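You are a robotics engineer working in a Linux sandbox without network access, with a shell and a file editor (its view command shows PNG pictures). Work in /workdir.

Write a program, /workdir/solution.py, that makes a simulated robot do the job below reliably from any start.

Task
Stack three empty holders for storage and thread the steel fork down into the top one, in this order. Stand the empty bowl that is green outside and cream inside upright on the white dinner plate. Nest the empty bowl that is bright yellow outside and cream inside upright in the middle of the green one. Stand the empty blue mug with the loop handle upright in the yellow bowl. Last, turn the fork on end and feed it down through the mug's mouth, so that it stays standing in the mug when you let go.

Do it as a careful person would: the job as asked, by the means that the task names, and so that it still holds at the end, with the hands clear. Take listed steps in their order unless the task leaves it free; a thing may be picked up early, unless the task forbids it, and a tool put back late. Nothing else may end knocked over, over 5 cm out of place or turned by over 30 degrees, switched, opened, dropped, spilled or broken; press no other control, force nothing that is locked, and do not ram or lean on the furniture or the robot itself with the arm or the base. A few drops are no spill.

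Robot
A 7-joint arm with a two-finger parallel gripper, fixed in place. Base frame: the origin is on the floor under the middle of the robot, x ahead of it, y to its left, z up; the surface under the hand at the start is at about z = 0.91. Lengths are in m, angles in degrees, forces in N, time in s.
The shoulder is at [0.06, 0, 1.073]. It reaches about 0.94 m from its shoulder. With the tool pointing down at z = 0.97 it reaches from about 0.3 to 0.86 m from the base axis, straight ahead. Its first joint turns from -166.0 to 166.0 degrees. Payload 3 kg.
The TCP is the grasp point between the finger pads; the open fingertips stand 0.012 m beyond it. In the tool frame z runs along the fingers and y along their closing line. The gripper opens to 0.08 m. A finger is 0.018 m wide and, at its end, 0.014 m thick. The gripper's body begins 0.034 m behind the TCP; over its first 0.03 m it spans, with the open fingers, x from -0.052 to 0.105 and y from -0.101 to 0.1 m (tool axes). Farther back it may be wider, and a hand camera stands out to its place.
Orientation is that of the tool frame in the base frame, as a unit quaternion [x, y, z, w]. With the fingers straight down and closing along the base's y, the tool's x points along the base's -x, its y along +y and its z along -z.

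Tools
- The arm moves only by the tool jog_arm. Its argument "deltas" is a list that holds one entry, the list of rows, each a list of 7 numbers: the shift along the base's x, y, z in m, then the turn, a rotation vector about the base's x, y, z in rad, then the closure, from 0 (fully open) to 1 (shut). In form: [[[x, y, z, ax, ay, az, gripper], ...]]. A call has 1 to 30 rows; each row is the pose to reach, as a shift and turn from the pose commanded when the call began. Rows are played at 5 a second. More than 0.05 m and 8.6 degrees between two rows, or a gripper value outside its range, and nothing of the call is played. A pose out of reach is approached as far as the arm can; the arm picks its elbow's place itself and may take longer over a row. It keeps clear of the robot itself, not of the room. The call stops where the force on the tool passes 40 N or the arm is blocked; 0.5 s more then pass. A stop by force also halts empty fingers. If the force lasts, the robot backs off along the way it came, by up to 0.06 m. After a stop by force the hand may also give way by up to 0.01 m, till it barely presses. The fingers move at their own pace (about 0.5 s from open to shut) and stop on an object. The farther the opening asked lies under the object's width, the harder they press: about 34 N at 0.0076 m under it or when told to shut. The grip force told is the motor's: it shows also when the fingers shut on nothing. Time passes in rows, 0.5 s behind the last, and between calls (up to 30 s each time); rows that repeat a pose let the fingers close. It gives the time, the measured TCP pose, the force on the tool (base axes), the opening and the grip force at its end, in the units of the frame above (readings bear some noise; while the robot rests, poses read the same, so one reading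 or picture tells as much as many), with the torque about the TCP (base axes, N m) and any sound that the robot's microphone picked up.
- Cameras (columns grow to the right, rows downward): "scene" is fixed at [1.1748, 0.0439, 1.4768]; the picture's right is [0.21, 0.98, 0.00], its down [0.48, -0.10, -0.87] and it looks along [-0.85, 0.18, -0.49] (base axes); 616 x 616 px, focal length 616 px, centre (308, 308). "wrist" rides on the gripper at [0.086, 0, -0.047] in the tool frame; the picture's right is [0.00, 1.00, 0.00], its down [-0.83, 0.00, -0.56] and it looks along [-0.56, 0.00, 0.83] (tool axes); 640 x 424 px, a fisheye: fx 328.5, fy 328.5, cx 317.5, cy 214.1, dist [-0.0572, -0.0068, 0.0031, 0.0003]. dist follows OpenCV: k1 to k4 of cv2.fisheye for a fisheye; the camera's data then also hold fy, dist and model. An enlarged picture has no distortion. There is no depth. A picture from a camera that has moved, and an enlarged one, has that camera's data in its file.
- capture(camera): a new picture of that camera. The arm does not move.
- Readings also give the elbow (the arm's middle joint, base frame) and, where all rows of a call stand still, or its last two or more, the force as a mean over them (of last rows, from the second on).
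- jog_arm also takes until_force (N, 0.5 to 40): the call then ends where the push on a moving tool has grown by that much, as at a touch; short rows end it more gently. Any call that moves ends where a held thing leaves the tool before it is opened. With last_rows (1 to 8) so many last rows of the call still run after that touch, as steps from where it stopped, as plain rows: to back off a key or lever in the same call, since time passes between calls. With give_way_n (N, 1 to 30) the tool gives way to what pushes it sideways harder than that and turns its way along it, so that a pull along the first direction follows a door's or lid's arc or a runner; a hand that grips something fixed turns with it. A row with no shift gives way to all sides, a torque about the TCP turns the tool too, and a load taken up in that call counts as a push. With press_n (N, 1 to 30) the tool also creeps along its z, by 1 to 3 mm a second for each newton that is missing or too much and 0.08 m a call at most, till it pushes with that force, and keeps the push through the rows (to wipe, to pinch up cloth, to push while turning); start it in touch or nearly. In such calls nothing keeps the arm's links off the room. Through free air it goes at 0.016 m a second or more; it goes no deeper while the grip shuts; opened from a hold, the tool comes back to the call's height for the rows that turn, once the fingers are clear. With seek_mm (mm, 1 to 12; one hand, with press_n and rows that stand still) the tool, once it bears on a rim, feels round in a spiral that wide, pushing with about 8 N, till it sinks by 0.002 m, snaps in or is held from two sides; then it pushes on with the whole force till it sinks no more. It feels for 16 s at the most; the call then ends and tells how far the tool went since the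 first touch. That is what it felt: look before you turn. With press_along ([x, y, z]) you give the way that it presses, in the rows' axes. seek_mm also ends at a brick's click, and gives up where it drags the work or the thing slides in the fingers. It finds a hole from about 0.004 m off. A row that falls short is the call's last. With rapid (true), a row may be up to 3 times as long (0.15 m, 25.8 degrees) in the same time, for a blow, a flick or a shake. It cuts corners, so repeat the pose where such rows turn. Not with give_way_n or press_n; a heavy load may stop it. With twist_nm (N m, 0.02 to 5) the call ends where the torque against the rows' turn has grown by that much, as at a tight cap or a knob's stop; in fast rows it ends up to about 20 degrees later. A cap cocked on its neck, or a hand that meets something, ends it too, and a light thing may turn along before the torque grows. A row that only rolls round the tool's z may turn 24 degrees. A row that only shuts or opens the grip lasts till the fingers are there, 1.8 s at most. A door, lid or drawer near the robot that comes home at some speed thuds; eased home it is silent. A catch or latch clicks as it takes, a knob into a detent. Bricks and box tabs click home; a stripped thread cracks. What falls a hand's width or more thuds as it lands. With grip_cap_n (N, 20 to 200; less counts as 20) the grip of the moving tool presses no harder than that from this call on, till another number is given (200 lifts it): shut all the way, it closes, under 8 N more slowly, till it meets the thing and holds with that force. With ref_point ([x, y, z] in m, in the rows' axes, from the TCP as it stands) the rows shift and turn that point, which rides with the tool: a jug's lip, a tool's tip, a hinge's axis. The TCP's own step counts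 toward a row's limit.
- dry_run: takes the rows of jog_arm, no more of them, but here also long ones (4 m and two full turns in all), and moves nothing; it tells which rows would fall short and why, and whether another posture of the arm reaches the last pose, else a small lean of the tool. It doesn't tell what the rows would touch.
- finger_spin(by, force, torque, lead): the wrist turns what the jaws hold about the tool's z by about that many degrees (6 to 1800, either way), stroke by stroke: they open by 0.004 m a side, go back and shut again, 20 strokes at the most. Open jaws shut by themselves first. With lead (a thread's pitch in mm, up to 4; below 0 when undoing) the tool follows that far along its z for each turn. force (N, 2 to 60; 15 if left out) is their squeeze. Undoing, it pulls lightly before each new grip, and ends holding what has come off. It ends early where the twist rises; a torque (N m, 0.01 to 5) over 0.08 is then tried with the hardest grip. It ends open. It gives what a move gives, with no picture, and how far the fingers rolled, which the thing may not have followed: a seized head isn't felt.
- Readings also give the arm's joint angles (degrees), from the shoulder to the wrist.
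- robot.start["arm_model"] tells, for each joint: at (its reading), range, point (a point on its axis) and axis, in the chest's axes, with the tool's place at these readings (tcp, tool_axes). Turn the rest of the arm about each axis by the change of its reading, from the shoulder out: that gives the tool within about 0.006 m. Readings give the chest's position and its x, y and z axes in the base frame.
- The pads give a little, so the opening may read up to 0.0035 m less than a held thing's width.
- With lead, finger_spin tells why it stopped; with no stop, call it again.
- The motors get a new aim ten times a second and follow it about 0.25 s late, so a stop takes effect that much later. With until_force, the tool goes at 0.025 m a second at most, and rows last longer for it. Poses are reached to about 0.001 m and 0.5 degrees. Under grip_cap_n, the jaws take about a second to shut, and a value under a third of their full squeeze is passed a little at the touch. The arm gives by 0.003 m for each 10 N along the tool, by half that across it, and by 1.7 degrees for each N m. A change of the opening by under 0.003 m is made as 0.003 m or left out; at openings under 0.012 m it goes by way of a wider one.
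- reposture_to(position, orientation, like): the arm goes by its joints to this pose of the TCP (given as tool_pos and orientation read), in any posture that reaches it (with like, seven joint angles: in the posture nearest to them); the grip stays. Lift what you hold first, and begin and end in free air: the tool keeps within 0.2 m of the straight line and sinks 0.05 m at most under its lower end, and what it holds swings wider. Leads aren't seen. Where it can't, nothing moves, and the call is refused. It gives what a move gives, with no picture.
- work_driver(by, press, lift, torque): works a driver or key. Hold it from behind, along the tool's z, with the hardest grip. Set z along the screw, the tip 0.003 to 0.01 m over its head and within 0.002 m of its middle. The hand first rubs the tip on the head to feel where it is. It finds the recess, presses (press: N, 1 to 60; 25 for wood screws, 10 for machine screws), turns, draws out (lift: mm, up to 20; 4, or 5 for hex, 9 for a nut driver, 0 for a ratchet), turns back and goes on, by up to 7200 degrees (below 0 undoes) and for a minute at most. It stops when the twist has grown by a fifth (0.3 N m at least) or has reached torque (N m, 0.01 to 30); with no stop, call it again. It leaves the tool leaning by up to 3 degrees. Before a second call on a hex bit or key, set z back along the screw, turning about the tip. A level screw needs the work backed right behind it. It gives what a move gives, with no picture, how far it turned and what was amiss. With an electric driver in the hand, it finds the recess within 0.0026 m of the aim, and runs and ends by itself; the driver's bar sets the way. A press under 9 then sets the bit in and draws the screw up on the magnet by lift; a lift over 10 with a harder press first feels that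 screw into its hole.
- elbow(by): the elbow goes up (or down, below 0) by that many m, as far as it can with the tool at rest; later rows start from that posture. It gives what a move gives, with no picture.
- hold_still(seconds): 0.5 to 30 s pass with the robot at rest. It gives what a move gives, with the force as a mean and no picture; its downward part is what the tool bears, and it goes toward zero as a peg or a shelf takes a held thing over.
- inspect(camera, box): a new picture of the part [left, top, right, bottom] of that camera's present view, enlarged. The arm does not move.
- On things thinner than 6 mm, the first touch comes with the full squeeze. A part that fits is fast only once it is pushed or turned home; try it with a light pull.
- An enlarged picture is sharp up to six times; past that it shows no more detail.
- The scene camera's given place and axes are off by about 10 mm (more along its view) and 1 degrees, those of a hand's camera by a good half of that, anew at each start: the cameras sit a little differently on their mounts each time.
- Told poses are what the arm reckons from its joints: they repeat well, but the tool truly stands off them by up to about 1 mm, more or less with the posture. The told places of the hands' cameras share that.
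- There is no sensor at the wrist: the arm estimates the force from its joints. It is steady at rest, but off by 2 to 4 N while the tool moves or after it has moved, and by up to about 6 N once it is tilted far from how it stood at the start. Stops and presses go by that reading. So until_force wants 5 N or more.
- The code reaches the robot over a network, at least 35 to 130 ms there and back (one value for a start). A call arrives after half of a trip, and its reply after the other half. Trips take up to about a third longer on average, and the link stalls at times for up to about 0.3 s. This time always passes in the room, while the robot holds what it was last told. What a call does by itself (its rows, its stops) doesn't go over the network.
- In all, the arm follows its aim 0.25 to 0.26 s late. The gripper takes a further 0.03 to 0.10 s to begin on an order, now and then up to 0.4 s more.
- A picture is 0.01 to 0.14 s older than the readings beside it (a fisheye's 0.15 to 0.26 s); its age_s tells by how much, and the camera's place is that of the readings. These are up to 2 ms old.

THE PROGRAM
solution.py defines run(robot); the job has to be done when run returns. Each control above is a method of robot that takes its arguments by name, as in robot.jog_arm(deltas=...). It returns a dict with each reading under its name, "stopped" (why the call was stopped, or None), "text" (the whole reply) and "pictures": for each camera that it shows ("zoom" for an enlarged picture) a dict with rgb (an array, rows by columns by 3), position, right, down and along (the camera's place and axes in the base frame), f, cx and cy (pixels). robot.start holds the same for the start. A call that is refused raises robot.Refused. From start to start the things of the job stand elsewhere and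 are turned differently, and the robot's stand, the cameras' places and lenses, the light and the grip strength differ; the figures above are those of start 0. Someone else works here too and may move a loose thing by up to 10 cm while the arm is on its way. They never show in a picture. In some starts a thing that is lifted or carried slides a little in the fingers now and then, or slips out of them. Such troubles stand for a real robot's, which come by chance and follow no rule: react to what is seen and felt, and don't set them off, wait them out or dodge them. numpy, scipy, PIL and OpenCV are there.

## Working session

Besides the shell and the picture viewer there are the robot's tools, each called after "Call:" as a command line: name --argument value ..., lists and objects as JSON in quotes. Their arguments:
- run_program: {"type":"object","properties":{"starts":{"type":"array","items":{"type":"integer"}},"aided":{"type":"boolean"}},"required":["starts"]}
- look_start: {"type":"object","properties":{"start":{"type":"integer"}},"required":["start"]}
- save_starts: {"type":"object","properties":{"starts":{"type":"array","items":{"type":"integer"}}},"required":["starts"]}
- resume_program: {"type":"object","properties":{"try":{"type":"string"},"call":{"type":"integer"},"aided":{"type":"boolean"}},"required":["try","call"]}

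Start 0 reads:
t: 0.0
tool_pos: [0.0959, 0.5188, 1.3237]
orientation: [-0.001, 1.0, 0.0, 0.0]
contact_force: [0.0, 0.0, 0.0]
moment: [0.0, 0.0, 0.0]
gripper_width: 0.0801
gripper_force: 0.0
joint angles: [81.5, -3.4, 4.4, 85.0, 0.3, 98.3, 85.8]
elbow: [0.063, 0.0641, 1.3929]
chest position: [0.0001, -0.0, 1.073]
chest axes: [[1.0, 0.0, 0.0], [0.0, 1.0, 0.0], [0.0, 0.0, 1.0]]
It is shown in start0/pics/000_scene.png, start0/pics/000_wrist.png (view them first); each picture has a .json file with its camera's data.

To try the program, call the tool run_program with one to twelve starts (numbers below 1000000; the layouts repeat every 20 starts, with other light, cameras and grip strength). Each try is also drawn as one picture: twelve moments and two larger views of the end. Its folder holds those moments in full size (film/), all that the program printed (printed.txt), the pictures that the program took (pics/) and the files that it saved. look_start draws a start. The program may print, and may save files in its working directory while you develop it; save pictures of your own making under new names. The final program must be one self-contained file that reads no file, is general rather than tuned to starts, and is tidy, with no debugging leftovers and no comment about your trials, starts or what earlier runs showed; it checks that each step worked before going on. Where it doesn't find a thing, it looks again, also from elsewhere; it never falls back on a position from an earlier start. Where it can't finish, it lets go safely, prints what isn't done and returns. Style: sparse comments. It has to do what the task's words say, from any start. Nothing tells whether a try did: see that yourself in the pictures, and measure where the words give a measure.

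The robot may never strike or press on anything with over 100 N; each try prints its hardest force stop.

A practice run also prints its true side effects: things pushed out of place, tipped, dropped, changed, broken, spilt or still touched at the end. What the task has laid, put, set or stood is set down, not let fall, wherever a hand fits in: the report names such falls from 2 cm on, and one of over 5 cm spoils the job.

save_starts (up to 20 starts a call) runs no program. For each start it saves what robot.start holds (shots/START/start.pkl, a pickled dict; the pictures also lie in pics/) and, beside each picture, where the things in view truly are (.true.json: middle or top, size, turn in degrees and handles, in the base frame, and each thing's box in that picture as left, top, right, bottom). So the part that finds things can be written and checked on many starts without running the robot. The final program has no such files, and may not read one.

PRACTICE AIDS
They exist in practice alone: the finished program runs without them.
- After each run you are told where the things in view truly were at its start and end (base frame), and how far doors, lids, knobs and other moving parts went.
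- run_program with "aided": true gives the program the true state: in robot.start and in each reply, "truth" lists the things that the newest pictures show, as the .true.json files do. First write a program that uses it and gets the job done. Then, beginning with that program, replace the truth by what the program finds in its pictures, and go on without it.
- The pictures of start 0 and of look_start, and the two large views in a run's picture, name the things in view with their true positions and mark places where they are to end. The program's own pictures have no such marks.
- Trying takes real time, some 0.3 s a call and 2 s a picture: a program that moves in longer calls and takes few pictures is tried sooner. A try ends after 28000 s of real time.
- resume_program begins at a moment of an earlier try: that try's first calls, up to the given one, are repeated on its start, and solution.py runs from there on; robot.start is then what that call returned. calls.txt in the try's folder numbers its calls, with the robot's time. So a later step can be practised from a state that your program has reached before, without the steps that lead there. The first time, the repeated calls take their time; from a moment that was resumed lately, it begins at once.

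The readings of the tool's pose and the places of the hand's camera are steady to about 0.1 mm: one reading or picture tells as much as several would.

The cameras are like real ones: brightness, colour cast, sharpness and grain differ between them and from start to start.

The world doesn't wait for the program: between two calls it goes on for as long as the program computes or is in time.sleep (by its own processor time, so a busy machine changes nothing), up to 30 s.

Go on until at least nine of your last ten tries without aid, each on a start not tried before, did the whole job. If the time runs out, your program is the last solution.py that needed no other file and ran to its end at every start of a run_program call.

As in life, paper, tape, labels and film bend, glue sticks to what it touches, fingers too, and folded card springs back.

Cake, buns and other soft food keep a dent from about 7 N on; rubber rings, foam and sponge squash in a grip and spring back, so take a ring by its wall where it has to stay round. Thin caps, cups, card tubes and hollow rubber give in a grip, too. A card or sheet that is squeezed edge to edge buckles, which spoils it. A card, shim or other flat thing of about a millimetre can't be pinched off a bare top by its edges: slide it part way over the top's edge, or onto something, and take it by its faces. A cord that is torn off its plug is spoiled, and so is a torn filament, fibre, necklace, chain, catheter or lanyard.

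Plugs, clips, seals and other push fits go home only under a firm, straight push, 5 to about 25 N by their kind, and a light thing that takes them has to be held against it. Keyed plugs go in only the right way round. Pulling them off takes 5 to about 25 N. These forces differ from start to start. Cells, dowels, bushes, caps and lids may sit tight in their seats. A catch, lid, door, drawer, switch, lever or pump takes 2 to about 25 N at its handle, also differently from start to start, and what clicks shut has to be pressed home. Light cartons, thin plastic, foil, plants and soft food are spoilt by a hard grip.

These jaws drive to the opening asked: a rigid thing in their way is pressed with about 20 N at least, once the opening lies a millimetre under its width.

```bash
cd /workdir; ls -laR . | head -50; cat start0/pics/*.json; nproc; free -g; python -c "import cv2, scipy, numpy; print(cv2.__version__, scipy.__version__, numpy.__version__)"; pip list 2>/dev/null
```

```text
.:
total 16
drwxr-xr-x  4 agent agent 4096 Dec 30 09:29 .
drwxr-xr-x 22 root  root  4096 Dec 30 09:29 ..
drwxr-xr-x  2 agent agent 4096 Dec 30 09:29 pics
drwxr-xr-x  3 agent agent 4096 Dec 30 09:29 start0

./pics:
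total 8
drwxr-xr-x 2 agent agent 4096 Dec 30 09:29 .
drwxr-xr-x 4 agent agent 4096 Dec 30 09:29 ..

./start0:
total 12
drwxr-xr-x 3 agent agent 4096 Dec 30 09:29 .
drwxr-xr-x 4 agent agent 4096 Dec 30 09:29 ..
drwxr-xr-x 2 agent agent 4096 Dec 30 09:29 pics

./start0/pics:
total 924
drwxr-xr-x 2 agent agent   4096 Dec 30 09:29 .
drwxr-xr-x 3 agent agent   4096 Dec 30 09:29 ..
-rw-r--r-- 1 agent agent    197 Jan  1  1970 000_scene.json
-rw-r--r-- 1 agent agent 486599 Jan  1  1970 000_scene.png
-rw-r--r-- 1 agent agent    269 Jan  1  1970 000_wrist.json
-rw-r--r-- 1 agent agent 441854 Jan  1  1970 000_wrist.png
{"position": [1.1748, 0.0439, 1.4768], "right": [0.2095, 0.9778, 0.0], "down": [0.4837, -0.1036, -0.8691], "along": [-0.8498, 0.1821, -0.4947], "f": 615.6, "cx": 308.0, "cy": 308.0, "age_s": 0.049}{"position": [0.0095, 0.518, 1.3705], "right": [-0.0007, 1.0, 0.0006], "down": [0.827, 0.0002, 0.5624], "along": [0.5624, 0.0009, -0.827], "f": 328.5, "cx": 317.5, "cy": 214.1, "fy": 328.5, "dist": [-0.0572, -0.0068, 0.0031, 0.0003], "model": "fisheye", "age_s": 0.232}2
               total        used        free      shared  buff/cache   available
Mem:               3           0           3           0           0           3
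Swap:              0           0           0
4.12.0 1.16.1 2.3.5
```

View /workdir/start0/pics/000_scene.png

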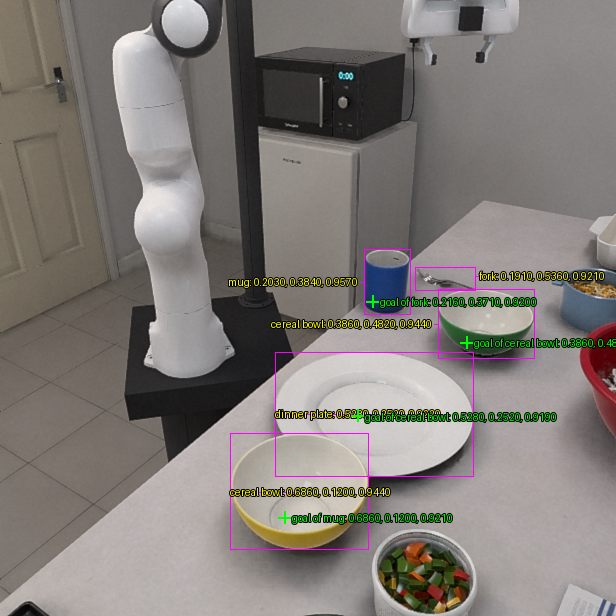

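View /workdir/start0/pics/000_wrist.png

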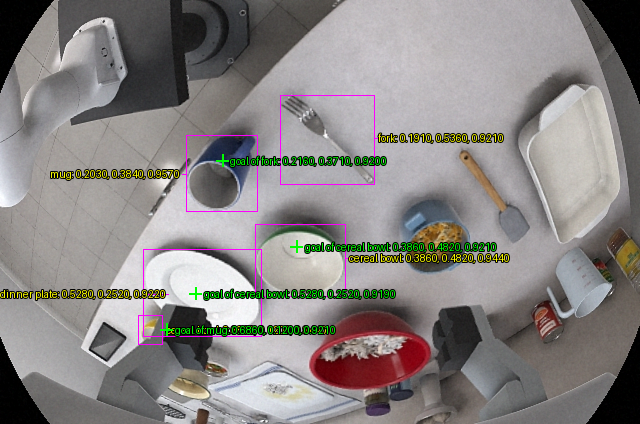

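Call:
save_starts --starts '[0,1,2,3,4,5,6,7,8,9,10,11,12,13,14,15,16,17,18,19]'

```text
shots/0: start.pkl, pics/000_scene.true.json, pics/000_wrist.true.json
shots/1: start.pkl, pics/000_scene.true.json, pics/000_wrist.true.json
shots/2: start.pkl, pics/000_scene.true.json, pics/000_wrist.true.json
shots/3: start.pkl, pics/000_scene.true.json, pics/000_wrist.true.json
shots/4: start.pkl, pics/000_scene.true.json, pics/000_wrist.true.json
shots/5: start.pkl, pics/000_scene.true.json, pics/000_wrist.true.json
shots/6: start.pkl, pics/000_scene.true.json, pics/000_wrist.true.json
shots/7: start.pkl, pics/000_scene.true.json, pics/000_wrist.true.json
shots/8: start.pkl, pics/000_scene.true.json, pics/000_wrist.true.json
shots/9: start.pkl, pics/000_scene.true.json, pics/000_wrist.true.json
shots/10: start.pkl, pics/000_scene.true.json, pics/000_wrist.true.json
shots/11: start.pkl, pics/000_scene.true.json, pics/000_wrist.true.json
shots/12: start.pkl, pics/000_scene.true.json, pics/000_wrist.true.json
shots/13: start.pkl, pics/000_scene.true.json, pics/000_wrist.true.json
shots/14: start.pkl, pics/000_scene.true.json, pics/000_wrist.true.json
shots/15: start.pkl, pics/000_scene.true.json, pics/000_wrist.true.json
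shots/16: start.pkl, pics/000_scene.true.json, pics/000_wrist.true.json
shots/17: start.pkl, pics/000_scene.true.json, pics/000_wrist.true.json
shots/18: start.pkl, pics/000_scene.true.json, pics/000_wrist.true.json
shots/19: start.pkl, pics/000_scene.true.json, pics/000_wrist.true.json
```

```bash
cd /workdir; ls -R shots/0; cat shots/0/pics/*.true.json; python -c "
import pickle
d=pickle.load(open('shots/0/start.pkl','rb'))
for k,v in d.items():
    if k=='pictures':
        for c,p in v.items(): print(c,{a:(b if a!='rgb' else b.shape) for a,b in p.items()})
    else: print(k,v)
"
```

```text
shots/0:
pics
start.pkl

shots/0/pics:
000_scene.json
000_scene.png
000_scene.true.json
000_wrist.json
000_wrist.png
000_wrist.true.json
{"time_s": 0.0, "things": [{"name": "cereal bowl", "centre": [0.386, 0.482, 0.944], "size": [0.15, 0.148, 0.068], "yaw": 161.0, "tilt": 0, "foot_top_z": [0.91, 0.978], "box": [438, 289, 534, 358]}, {"name": "dinner plate", "centre": [0.528, 0.252, 0.922], "size": [0.27, 0.266, 0.025], "yaw": -45.0, "tilt": 0, "foot_top_z": [0.91, 0.935], "box": [275, 352, 473, 476]}, {"name": "cereal bowl", "centre": [0.686, 0.12, 0.944], "size": [0.15, 0.148, 0.068], "yaw": -45.0, "tilt": 0, "foot_top_z": [0.91, 0.978], "box": [230, 433, 368, 549]}, {"name": "mug", "centre": [0.203, 0.384, 0.957], "size": [0.116, 0.078, 0.095], "yaw": 134.0, "tilt": 0, "foot_top_z": [0.91, 1.005], "handles": [[0.166, 0.423, 0.965]], "box": [364, 249, 410, 314]}, {"name": "fork", "centre": [0.191, 0.536, 0.921], "size": [0.195, 0.025, 0.022], "yaw": -137.0, "tilt": 0, "foot_top_z": [0.91, 0.932], "handles": [[0.211, 0.555, 0.917]], "box": [415, 267, 475, 290]}]}{"time_s": 0.0, "things": [{"name": "cereal bowl", "centre": [0.386, 0.482, 0.944], "size": [0.15, 0.148, 0.068], "yaw":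 161.0, "tilt": 0, "foot_top_z": [0.91, 0.978], "box": [255, 224, 345, 296]}, {"name": "dinner plate", "centre": [0.528, 0.252, 0.922], "size": [0.27, 0.266, 0.025], "yaw": -45.0, "tilt": 0, "foot_top_z": [0.91, 0.935], "box": [143, 249, 261, 336]}, {"name": "cereal bowl", "centre": [0.686, 0.12, 0.944], "size": [0.15, 0.148, 0.068], "yaw": -45.0, "tilt": 0, "foot_top_z": [0.91, 0.978], "box": [138, 315, 162, 344]}, {"name": "mug", "centre": [0.203, 0.384, 0.957], "size": [0.116, 0.078, 0.095], "yaw": 134.0, "tilt": 0, "foot_top_z": [0.91, 1.005], "handles": [[0.166, 0.423, 0.965]], "box": [186, 135, 257, 211]}, {"name": "fork", "centre": [0.191, 0.536, 0.921], "size": [0.195, 0.025, 0.022], "yaw": -137.0, "tilt": 0, "foot_top_z": [0.91, 0.932], "handles": [[0.211, 0.555, 0.917]], "box": [280, 95, 374, 184]}]}stopped None
text t: 0.0
tool_pos: [0.0959, 0.5188, 1.3237]
orientation: [-0.001, 1.0, 0.0, 0.0]
contact_force: [0.0, 0.0, 0.0]
moment: [0.0, 0.0, 0.0]
gripper_width: 0.0801
gripper_force: 0.0
joint angles: [81.5, -3.4, 4.4, 85.0, 0.3, 98.3, 85.8]
elbow: [0.063, 0.0641, 1.3929]
chest position: [0.0001, -0.0, 1.073]
chest axes: [[1.0, 0.0, 0.0], [0.0, 1.0, 0.0], [0.0, 0.0, 1.0]]
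t 0.0
tool_pos [0.0959, 0.5188, 1.3237]
orientation [-0.001, 1.0, 0.0, 0.0]
contact_force [0.0, 0.0, 0.0]
moment [0.0, 0.0, 0.0]
gripper_width 0.0801
gripper_force 0.0
joint angles [81.5, -3.4, 4.4, 85.0, 0.3, 98.3, 85.8]
elbow [0.063, 0.0641, 1.3929]
chest position [0.0001, -0.0, 1.073]
chest axes [[1.0, 0.0, 0.0], [0.0, 1.0, 0.0], [0.0, 0.0, 1.0]]
scene {'position': array([1.1748, 0.0439, 1.4768]), 'right': array([0.2095, 0.9778, 0.    ]), 'down': array([ 0.4837, -0.1036, -0.8691]), 'along': array([-0.8498,  0.1821, -0.4947]), 'f': 615.6, 'cx': 308.0, 'cy': 308.0, 'age_s': 0.049, 'rgb': (616, 616, 3)}
wrist {'position': array([0.0095, 0.518 , 1.3705]), 'right': array([-7.e-04,  1.e+00,  6.e-04]), 'down': array([8.270e-01, 2.000e-04, 5.624e-01]), 'along': array([ 0.5624,  0.0009, -0.827 ]), 'f': 328.5, 'cx': 317.5, 'cy': 214.1, 'fy': 328.5, 'dist': array([-0.0572, -0.0068,  0.0031,  0.0003]), 'model': 'fisheye', 'age_s': 0.232, 'rgb': (424, 640, 3)}
arm_model {'at': [81.47, -3.36, 4.37, 84.99, 0.26, 98.32, 85.79], 'range': [[-164.0, 164.0], [-99.0, 99.0], [-164.0, 164.0], [6.0, 174.0], [-164.0, 164.0], [-33.0, 179.0], [-209.0, 119.0]], 'point': [[0.06, 0.0, 0.0], [0.06, 0.0, 0.0], [0.0573, -0.0183, 0.3155], [0.0632, 0.0638, 0.3203], [0.0894, 0.4308, 0.4577], [0.0894, 0.4308, 0.4577], [0.0958, 0.5187, 0.3507]], 'axis': [[0.0, 0.0, 1.0], [-0.9889, 0.1484, 0.0], [-0.0087, -0.0579, 0.9983], [-0.9973, 0.0728, -0.0045], [0.0714, 0.9868, 0.1453], [-0.9974, 0.0722, 0.0001], [-0.0001, 0.0005, -1.0]], 'slides': [False, False, False, False, False, False, False], 'tcp': [0.0958, 0.5187, 0.2507], 'tool_axes': [[-1.0, -0.0012, 0.0001], [-0.0012, 1.0, 0.0005], [-0.0001, 0.0005, -1.0]]}
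```

```bash
cd /workdir; python -c "
import pickle, json, numpy as np
from PIL import Image
for s in range(20):
    d=pickle.load(open(f'shots/{s}/start.pkl','rb'))
    print(s,d['tool_pos'],d['orientation'],d['joint angles'],'scene',d['pictures']['scene']['position'],d['pictures']['scene']['f'], d['chest position'])
    seen={}
    for c in ['scene','wrist']:
        for t in json.load(open(f'shots/{s}/pics/000_{c}.true.json'))['things']:
            k=(t['name'],tuple(t['centre']))
            seen.setdefault(k,[t,[]])[1].append(c)
    for k,(t,cs) in seen.items():
        print('    ',t['name'],t['centre'],t['size'],t['yaw'],t['foot_top_z'],t.get('handles'),cs, 'r=%.2f'%np.hypot(*t['centre'][:2]))
for g in range(5):
    im=Image.new('RGB',(1256*1+0,616*0+616*2)) if 0 else Image.new('RGB',(1256*2//2+0,1232))
    im=Image.new('RGB',(1256*2,1232))
    for i in range(4):
        s=g*4+i
        d=pickle.load(open(f'shots/{s}/start.pkl','rb'))
        x,y=(i%2)*1256,(i//2)*616
        im.paste(Image.fromarray(d['pictures']['scene']['rgb']),(x,y))
        im.paste(Image.fromarray(d['pictures']['wrist']['rgb']),(x+616,y))
    im.save(f'/tmp/m{g}.png')
"
```

```text
0 [0.0959, 0.5188, 1.3237] [-0.001, 1.0, 0.0, 0.0] [81.5, -3.4, 4.4, 85.0, 0.3, 98.3, 85.8] scene [1.1748 0.0439 1.4768] 615.6 [0.0001, -0.0, 1.073]
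     cereal bowl [0.386, 0.482, 0.944] [0.15, 0.148, 0.068] 161.0 [0.91, 0.978] None ['scene', 'wrist'] r=0.62
     dinner plate [0.528, 0.252, 0.922] [0.27, 0.266, 0.025] -45.0 [0.91, 0.935] None ['scene', 'wrist'] r=0.59
     cereal bowl [0.686, 0.12, 0.944] [0.15, 0.148, 0.068] -45.0 [0.91, 0.978] None ['scene', 'wrist'] r=0.70
     mug [0.203, 0.384, 0.957] [0.116, 0.078, 0.095] 134.0 [0.91, 1.005] [[0.166, 0.423, 0.965]] ['scene', 'wrist'] r=0.43
     fork [0.191, 0.536, 0.921] [0.195, 0.025, 0.022] -137.0 [0.91, 0.932] [[0.211, 0.555, 0.917]] ['scene', 'wrist'] r=0.57
1 [0.3769, 0.0499, 1.2603] [0.0, 1.0, 0.0, 0.0] [2.1, -41.4, 4.4, 128.2, 2.9, 93.1, 5.5] scene [0.0897 1.1714 1.4869] 650.2 [0.0001, 0.0001, 1.0729]
     cereal bowl [0.44, 0.571, 0.944] [0.15, 0.148, 0.068] 137.0 [0.91, 0.978] None ['scene', 'wrist'] r=0.72
     dinner plate [0.564, 0.359, 0.922] [0.27, 0.266, 0.025] -45.0 [0.91, 0.935] None ['scene', 'wrist'] r=0.67
     cereal bowl [0.708, 0.125, 0.944] [0.15, 0.148, 0.068] 137.0 [0.91, 0.978] None ['scene', 'wrist'] r=0.72
     mug [0.254, 0.524, 0.957] [0.116, 0.078, 0.095] -10.0 [0.91, 1.005] [[0.307, 0.515, 0.965]] ['scene', 'wrist'] r=0.58
     fork [0.166, 0.721, 0.921] [0.195, 0.025, 0.022] 26.0 [0.91, 0.932] [[0.142, 0.708, 0.917]] ['scene', 'wrist'] r=0.74
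2 [0.1416, 0.4634, 1.3025] [-0.001, 1.0, -0.001, -0.002] [77.5, -13.6, 2.0, 99.4, 0.7, 94.3, 79.4] scene [-0.5769  0.605   1.3672] 551.9 [0.0002, -0.0001, 1.0729]
     cereal bowl [0.361, 0.632, 0.944] [0.15, 0.148, 0.068] -133.0 [0.91, 0.978] None ['scene', 'wrist'] r=0.73
     dinner plate [0.457, 0.303, 0.922] [0.27, 0.266, 0.025] -43.0 [0.91, 0.935] None ['scene', 'wrist'] r=0.55
     cereal bowl [0.627, 0.097, 0.944] [0.15, 0.148, 0.068] 4.0 [0.91, 0.978] None ['scene', 'wrist'] r=0.63
     mug [0.18, 0.545, 0.957] [0.116, 0.078, 0.095] 133.0 [0.91, 1.005] [[0.144, 0.584, 0.965]] ['scene', 'wrist'] r=0.57
     fork [0.173, 0.774, 0.921] [0.195, 0.025, 0.022] -32.0 [0.91, 0.932] [[0.15, 0.789, 0.917]] ['scene', 'wrist'] r=0.79
3 [0.3366, 0.3132, 1.2312] [0.0, 1.0, 0.0, 0.0] [44.0, -25.3, 3.5, 120.9, 1.5, 84.4, 47.0] scene [ 1.0917 -0.6403  1.4315] 607.8 [0.0002, 0.0001, 1.073]
     cereal bowl [0.661, 0.168, 0.944] [0.15, 0.148, 0.068] 21.0 [0.91, 0.978] None ['scene', 'wrist'] r=0.68
     dinner plate [0.552, -0.095, 0.922] [0.27, 0.266, 0.025] -90.0 [0.91, 0.935] None ['scene', 'wrist'] r=0.56
     cereal bowl [0.502, -0.359, 0.944] [0.15, 0.148, 0.068] -23.0 [0.91, 0.978] None ['scene', 'wrist'] r=0.62
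     mug [0.452, 0.135, 0.957] [0.116, 0.078, 0.095] 45.0 [0.91, 1.005] [[0.49, 0.172, 0.965]] ['scene', 'wrist'] r=0.47
     fork [0.437, 0.369, 0.921] [0.195, 0.025, 0.022] -114.0 [0.91, 0.932] [[0.448, 0.394, 0.917]] ['scene', 'wrist'] r=0.57
4 [0.2441, 0.3057, 1.2857] [0.001, 1.0, 0.0, 0.0] [49.9, -34.2, 6.0, 119.5, 3.4, 94.5, 55.2] scene [-0.5188  0.4996  1.4708] 684.8 [-0.0001, 0.0, 1.0728]
     cereal bowl [0.39, 0.546, 0.944] [0.15, 0.148, 0.068] -132.0 [0.91, 0.978] None ['scene', 'wrist'] r=0.67
     dinner plate [0.493, 0.288, 0.922] [0.27, 0.266, 0.025] -45.0 [0.91, 0.935] None ['scene', 'wrist'] r=0.57
     cereal bowl [0.622, 0.079, 0.944] [0.15, 0.148, 0.068] 137.0 [0.91, 0.978] None ['scene', 'wrist'] r=0.63
     mug [0.205, 0.427, 0.957] [0.116, 0.078, 0.095] 91.0 [0.91, 1.005] [[0.204, 0.481, 0.965]] ['scene', 'wrist'] r=0.47
     fork [0.059, 0.607, 0.921] [0.195, 0.025, 0.022] -107.0 [0.91, 0.932] [[0.067, 0.633, 0.917]] ['scene', 'wrist'] r=0.61
5 [0.2573, 0.291, 1.2953] [-0.001, 1.0, 0.0, 0.001] [46.4, -34.6, 6.1, 118.3, 3.4, 96.0, 51.8] scene [-0.2244  1.0114  1.432 ] 635.8 [-0.0002, 0.0001, 1.073]
     cereal bowl [0.363, 0.602, 0.944] [0.15, 0.148, 0.068] 147.0 [0.91, 0.978] None ['scene', 'wrist'] r=0.70
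     dinner plate [0.474, 0.342, 0.922] [0.27, 0.266, 0.025] -146.0 [0.91, 0.935] None ['scene', 'wrist'] r=0.58
     cereal bowl [0.653, 0.166, 0.944] [0.15, 0.148, 0.068] -137.0 [0.91, 0.978] None ['scene', 'wrist'] r=0.67
     mug [0.232, 0.513, 0.957] [0.116, 0.078, 0.095] -60.0 [0.91, 1.005] [[0.259, 0.467, 0.965]] ['scene', 'wrist'] r=0.56
     fork [0.141, 0.675, 0.921] [0.195, 0.025, 0.022] -173.0 [0.91, 0.932] [[0.168, 0.679, 0.917]] ['scene', 'wrist'] r=0.69
6 [0.4226, 0.2385, 1.2979] [0.002, 1.0, 0.001, 0.0] [28.6, -20.3, 3.7, 106.6, 1.3, 93.6, 32.3] scene [0.2336 1.1194 1.3513] 598.5 [0.0001, 0.0001, 1.073]
     cereal bowl [0.316, 0.568, 0.944] [0.15, 0.148, 0.068] -80.0 [0.91, 0.978] None ['scene', 'wrist'] r=0.65
     dinner plate [0.526, 0.354, 0.922] [0.27, 0.266, 0.025] -44.0 [0.91, 0.935] None ['scene', 'wrist'] r=0.63
     cereal bowl [0.605, 0.068, 0.944] [0.15, 0.148, 0.068] 141.0 [0.91, 0.978] None ['scene', 'wrist'] r=0.61
     mug [0.188, 0.409, 0.957] [0.116, 0.078, 0.095] 28.0 [0.91, 1.005] [[0.235, 0.434, 0.965]] ['scene', 'wrist'] r=0.45
     fork [0.157, 0.597, 0.921] [0.195, 0.025, 0.022] -134.0 [0.91, 0.932] [[0.176, 0.617, 0.917]] ['scene', 'wrist'] r=0.62
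7 [0.4391, 0.2961, 1.2841] [0.0, 1.0, 0.0, 0.0] [34.9, -12.7, 2.7, 101.3, 0.6, 91.4, 37.5] scene [-0.3906  0.5806  1.3718] 662.4 [-0.0001, 0.0001, 1.0729]
     cereal bowl [0.412, 0.53, 0.944] [0.15, 0.148, 0.068] -49.0 [0.91, 0.978] None ['scene', 'wrist'] r=0.67
     dinner plate [0.528, 0.252, 0.922] [0.27, 0.266, 0.025] -45.0 [0.91, 0.935] None ['scene', 'wrist'] r=0.59
     cereal bowl [0.658, 0.017, 0.944] [0.15, 0.148, 0.068] -48.0 [0.91, 0.978] None ['scene', 'wrist'] r=0.66
     mug [0.304, 0.382, 0.957] [0.116, 0.078, 0.095] -88.0 [0.91, 1.005] [[0.306, 0.328, 0.965]] ['scene', 'wrist'] r=0.49
     fork [0.139, 0.507, 0.921] [0.195, 0.025, 0.022] 60.0 [0.91, 0.932] [[0.126, 0.483, 0.917]] ['scene', 'wrist'] r=0.53
8 [0.2959, 0.2433, 1.3229] [-0.001, 1.0, -0.001, 0.0] [33.9, -35.1, 7.4, 114.2, 4.3, 100.7, 40.7] scene [-0.4801  0.601   1.3976] 671.2 [-0.0001, -0.0001, 1.0728]
     cereal bowl [0.403, 0.448, 0.944] [0.15, 0.148, 0.068] 133.0 [0.91, 0.978] None ['scene', 'wrist'] r=0.60
     dinner plate [0.528, 0.252, 0.922] [0.27, 0.266, 0.025] -45.0 [0.91, 0.935] None ['scene', 'wrist'] r=0.59
     cereal bowl [0.698, 0.071, 0.944] [0.15, 0.148, 0.068] 45.0 [0.91, 0.978] None ['scene', 'wrist'] r=0.70
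     mug [0.26, 0.357, 0.957] [0.116, 0.078, 0.095] -85.0 [0.91, 1.005] [[0.265, 0.304, 0.965]] ['scene', 'wrist'] r=0.44
     fork [0.098, 0.515, 0.921] [0.195, 0.025, 0.022] 105.0 [0.91, 0.932] [[0.105, 0.489, 0.917]] ['scene', 'wrist'] r=0.52
9 [0.0617, 0.5224, 1.2278] [0.0, 1.0, 0.0, 0.0] [65.7, -7.6, 22.3, 103.6, 2.9, 83.5, 87.5] scene [ 0.6557 -0.5032  1.3465] 558.9 [-0.0001, -0.0, 1.0732]
     cereal bowl [0.385, 0.561, 0.944] [0.15, 0.148, 0.068] 143.0 [0.91, 0.978] None ['scene', 'wrist'] r=0.68
     dinner plate [0.554, 0.387, 0.922] [0.27, 0.266, 0.025] -140.0 [0.91, 0.935] None ['scene', 'wrist'] r=0.68
     cereal bowl [0.691, 0.159, 0.944] [0.15, 0.148, 0.068] -45.0 [0.91, 0.978] None ['scene', 'wrist'] r=0.71
     mug [0.217, 0.46, 0.957] [0.116, 0.078, 0.095] 96.0 [0.91, 1.005] [[0.211, 0.513, 0.965]] ['scene', 'wrist'] r=0.51
     fork [0.188, 0.74, 0.921] [0.195, 0.025, 0.022] -34.0 [0.91, 0.932] [[0.165, 0.755, 0.917]] ['scene', 'wrist'] r=0.76
10 [0.5081, 0.0501, 1.3155] [0.0, 1.0, -0.001, 0.001] [1.8, -16.5, 3.7, 100.4, 1.0, 96.1, 5.4] scene [-0.4035  0.6027  1.4182] 644.0 [-0.0, -0.0, 1.0728]
     cereal bowl [0.41, 0.543, 0.944] [0.15, 0.148, 0.068] 144.0 [0.91, 0.978] None ['scene', 'wrist'] r=0.68
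     dinner plate [0.539, 0.265, 0.922] [0.27, 0.266, 0.025] 136.0 [0.91, 0.935] None ['scene', 'wrist'] r=0.60
     cereal bowl [0.72, 0.068, 0.944] [0.15, 0.148, 0.068] 8.0 [0.91, 0.978] None ['scene', 'wrist'] r=0.72
     mug [0.248, 0.412, 0.957] [0.116, 0.078, 0.095] -148.0 [0.91, 1.005] [[0.202, 0.384, 0.965]] ['scene', 'wrist'] r=0.48
     fork [0.128, 0.565, 0.921] [0.195, 0.025, 0.022] 29.0 [0.91, 0.932] [[0.104, 0.552, 0.917]] ['scene', 'wrist'] r=0.58
11 [0.2934, 0.4287, 1.3231] [0.001, 1.0, 0.0, 0.0] [58.6, -9.4, 2.5, 91.9, 0.4, 97.5, 61.2] scene [-0.2905  0.9397  1.3294] 667.5 [-0.0, -0.0001, 1.0731]
     cereal bowl [0.306, 0.54, 0.944] [0.15, 0.148, 0.068] 49.0 [0.91, 0.978] None ['scene', 'wrist'] r=0.62
     dinner plate [0.458, 0.323, 0.922] [0.27, 0.266, 0.025] -45.0 [0.91, 0.935] None ['scene', 'wrist'] r=0.56
     cereal bowl [0.612, 0.007, 0.944] [0.15, 0.148, 0.068] 44.0 [0.91, 0.978] None ['scene', 'wrist'] r=0.61
     mug [0.203, 0.399, 0.957] [0.116, 0.078, 0.095] -168.0 [0.91, 1.005] [[0.151, 0.388, 0.965]] ['scene', 'wrist'] r=0.45
     fork [0.073, 0.609, 0.921] [0.195, 0.025, 0.022] 32.0 [0.91, 0.932] [[0.049, 0.595, 0.917]] ['scene', 'wrist'] r=0.61
12 [0.3492, 0.1765, 1.2338] [0.0, 1.0, 0.0, 0.0] [23.6, -39.4, 5.3, 130.9, 3.4, 88.4, 27.6] scene [-0.4206  0.4641  1.3191] 679.7 [0.0001, -0.0, 1.073]
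     cereal bowl [0.407, 0.494, 0.944] [0.15, 0.148, 0.068] -52.0 [0.91, 0.978] None ['scene', 'wrist'] r=0.64
     dinner plate [0.528, 0.252, 0.922] [0.27, 0.266, 0.025] -45.0 [0.91, 0.935] None ['scene', 'wrist'] r=0.59
     cereal bowl [0.694, -0.022, 0.944] [0.15, 0.148, 0.068] -87.0 [0.91, 0.978] None ['scene', 'wrist'] r=0.69
     mug [0.26, 0.357, 0.957] [0.116, 0.078, 0.095] 19.0 [0.91, 1.005] [[0.311, 0.374, 0.965]] ['scene', 'wrist'] r=0.44
     fork [0.158, 0.472, 0.921] [0.195, 0.025, 0.022] 60.0 [0.91, 0.932] [[0.144, 0.448, 0.917]] ['scene', 'wrist'] r=0.50
13 [0.3885, -0.0083, 1.2363] [-0.001, 1.0, 0.0, -0.001] [0.3, -40.8, -1.2, 131.6, -0.8, 89.3, -0.6] scene [1.2864 0.075  1.5119] 620.0 [0.0001, 0.0, 1.0732]
     cereal bowl [0.375, 0.587, 0.944] [0.15, 0.148, 0.068] -45.0 [0.91, 0.978] None ['scene', 'wrist'] r=0.70
     dinner plate [0.559, 0.352, 0.922] [0.27, 0.266, 0.025] 125.0 [0.91, 0.935] None ['scene', 'wrist'] r=0.66
     cereal bowl [0.728, 0.059, 0.944] [0.15, 0.148, 0.068] -67.0 [0.91, 0.978] None ['scene', 'wrist'] r=0.73
     mug [0.269, 0.48, 0.957] [0.116, 0.078, 0.095] 43.0 [0.91, 1.005] [[0.308, 0.517, 0.965]] ['scene', 'wrist'] r=0.55
     fork [0.128, 0.692, 0.921] [0.195, 0.025, 0.022] -5.0 [0.91, 0.932] [[0.101, 0.695, 0.917]] ['scene', 'wrist'] r=0.70
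14 [0.3791, 0.3784, 1.2508] [0.0, 1.0, 0.0, 0.0] [48.0, -11.4, 1.6, 105.0, 0.3, 86.4, 49.5] scene [ 1.1212 -0.0389  1.4732] 658.4 [0.0, 0.0001, 1.0732]
     cereal bowl [0.375, 0.587, 0.944] [0.15, 0.148, 0.068] -45.0 [0.91, 0.978] None ['scene', 'wrist'] r=0.70
     dinner plate [0.515, 0.4, 0.922] [0.27, 0.266, 0.025] -48.0 [0.91, 0.935] None ['scene', 'wrist'] r=0.65
     cereal bowl [0.617, 0.135, 0.944] [0.15, 0.148, 0.068] 85.0 [0.91, 0.978] None ['scene', 'wrist'] r=0.63
     mug [0.257, 0.467, 0.957] [0.116, 0.078, 0.095] -10.0 [0.91, 1.005] [[0.31, 0.457, 0.965]] ['scene', 'wrist'] r=0.53
     fork [0.134, 0.694, 0.921] [0.195, 0.025, 0.022] -99.0 [0.91, 0.932] [[0.139, 0.721, 0.917]] ['scene', 'wrist'] r=0.71
15 [0.5495, 0.0907, 1.2269] [0.0, 1.0, 0.0, 0.0] [9.5, -11.4, 0.9, 108.4, 0.2, 82.9, 10.3] scene [-0.5674  0.421   1.2997] 485.4 [-0.0001, 0.0001, 1.0729]
     cereal bowl [0.424, 0.632, 0.944] [0.15, 0.148, 0.068] -64.0 [0.91, 0.978] None ['scene', 'wrist'] r=0.76
     dinner plate [0.528, 0.394, 0.922] [0.27, 0.266, 0.025] -45.0 [0.91, 0.935] None ['scene', 'wrist'] r=0.66
     cereal bowl [0.669, 0.103, 0.944] [0.15, 0.148, 0.068] 133.0 [0.91, 0.978] None ['scene', 'wrist'] r=0.68
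     mug [0.262, 0.512, 0.957] [0.116, 0.078, 0.095] -35.0 [0.91, 1.005] [[0.306, 0.481, 0.965]] ['scene', 'wrist'] r=0.58
     fork [0.21, 0.783, 0.921] [0.195, 0.025, 0.022] 141.0 [0.91, 0.932] [[0.231, 0.766, 0.917]] ['scene', 'wrist'] r=0.81
16 [0.3684, 0.0626, 1.2956] [0.0, 1.0, 0.0, 0.0] [0.5, -40.8, 6.5, 122.3, 4.3, 98.3, 6.1] scene [-0.2455  1.2192  1.5863] 846.2 [-0.0001, 0.0002, 1.0731]
     cereal bowl [0.4, 0.585, 0.944] [0.15, 0.148, 0.068] 148.0 [0.91, 0.978] None ['scene', 'wrist'] r=0.71
     dinner plate [0.528, 0.323, 0.922] [0.27, 0.266, 0.025] -45.0 [0.91, 0.935] None ['scene', 'wrist'] r=0.62
     cereal bowl [0.637, 0.073, 0.944] [0.15, 0.148, 0.068] 51.0 [0.91, 0.978] None ['scene', 'wrist'] r=0.64
     mug [0.243, 0.488, 0.957] [0.116, 0.078, 0.095] 142.0 [0.91, 1.005] [[0.201, 0.521, 0.965]] ['scene', 'wrist'] r=0.55
     fork [0.19, 0.577, 0.921] [0.195, 0.025, 0.022] 52.0 [0.91, 0.932] [[0.173, 0.555, 0.917]] ['scene', 'wrist'] r=0.61
17 [0.2883, 0.3811, 1.2252] [0.0, 1.0, 0.0, 0.0] [55.7, -20.8, 2.8, 117.9, 1.0, 82.9, 58.2] scene [-0.4152  0.4219  1.4218] 709.6 [-0.0002, -0.0002, 1.073]
     cereal bowl [0.39, 0.615, 0.944] [0.15, 0.148, 0.068] 132.0 [0.91, 0.978] None ['scene', 'wrist'] r=0.73
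     dinner plate [0.564, 0.359, 0.922] [0.27, 0.266, 0.025] -45.0 [0.91, 0.935] None ['scene', 'wrist'] r=0.67
     cereal bowl [0.73, 0.195, 0.944] [0.15, 0.148, 0.068] -129.0 [0.91, 0.978] None ['scene', 'wrist'] r=0.76
     mug [0.244, 0.5, 0.957] [0.116, 0.078, 0.095] -180.0 [0.91, 1.005] [[0.191, 0.5, 0.965]] ['scene', 'wrist'] r=0.56
     fork [0.176, 0.595, 0.921] [0.195, 0.025, 0.022] 54.0 [0.91, 0.932] [[0.16, 0.573, 0.917]] ['scene', 'wrist'] r=0.62
18 [0.5089, 0.0395, 1.2479] [0.0, 1.0, 0.0, -0.001] [2.5, -19.2, 2.1, 113.0, 0.7, 86.2, 4.5] scene [-0.5446  0.9553  1.4899] 846.2 [-0.0, 0.0001, 1.073]
     cereal bowl [0.441, 0.561, 0.944] [0.15, 0.148, 0.068] -138.0 [0.91, 0.978] None ['scene', 'wrist'] r=0.71
     dinner plate [0.528, 0.323, 0.922] [0.27, 0.266, 0.025] -45.0 [0.91, 0.935] None ['scene', 'wrist'] r=0.62
     cereal bowl [0.674, 0.114, 0.944] [0.15, 0.148, 0.068] -41.0 [0.91, 0.978] None ['scene', 'wrist'] r=0.68
     mug [0.222, 0.449, 0.957] [0.116, 0.078, 0.095] -30.0 [0.91, 1.005] [[0.269, 0.423, 0.965]] ['scene', 'wrist'] r=0.50
     fork [0.258, 0.545, 0.921] [0.195, 0.025, 0.022] -37.0 [0.91, 0.932] [[0.236, 0.562, 0.917]] ['scene', 'wrist'] r=0.60
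19 [0.2113, 0.4248, 1.3136] [0.0, 1.0, 0.0, 0.0] [67.6, -16.5, 2.3, 100.6, 0.7, 95.9, 69.9] scene [-0.3205  1.0475  1.4014] 636.4 [-0.0002, 0.0001, 1.073]
     cereal bowl [0.351, 0.612, 0.944] [0.15, 0.148, 0.068] -158.0 [0.91, 0.978] None ['scene', 'wrist'] r=0.71
     dinner plate [0.475, 0.3, 0.922] [0.27, 0.266, 0.025] -42.0 [0.91, 0.935] None ['scene', 'wrist'] r=0.56
     cereal bowl [0.655, 0.093, 0.944] [0.15, 0.148, 0.068] -134.0 [0.91, 0.978] None ['scene', 'wrist'] r=0.66
     mug [0.194, 0.713, 0.957] [0.116, 0.078, 0.095] 135.0 [0.91, 1.005] [[0.156, 0.751, 0.965]] ['scene', 'wrist'] r=0.74
     fork [0.088, 0.704, 0.921] [0.195, 0.025, 0.022] -40.0 [0.91, 0.932] [[0.067, 0.722, 0.917]] ['scene', 'wrist'] r=0.71
```

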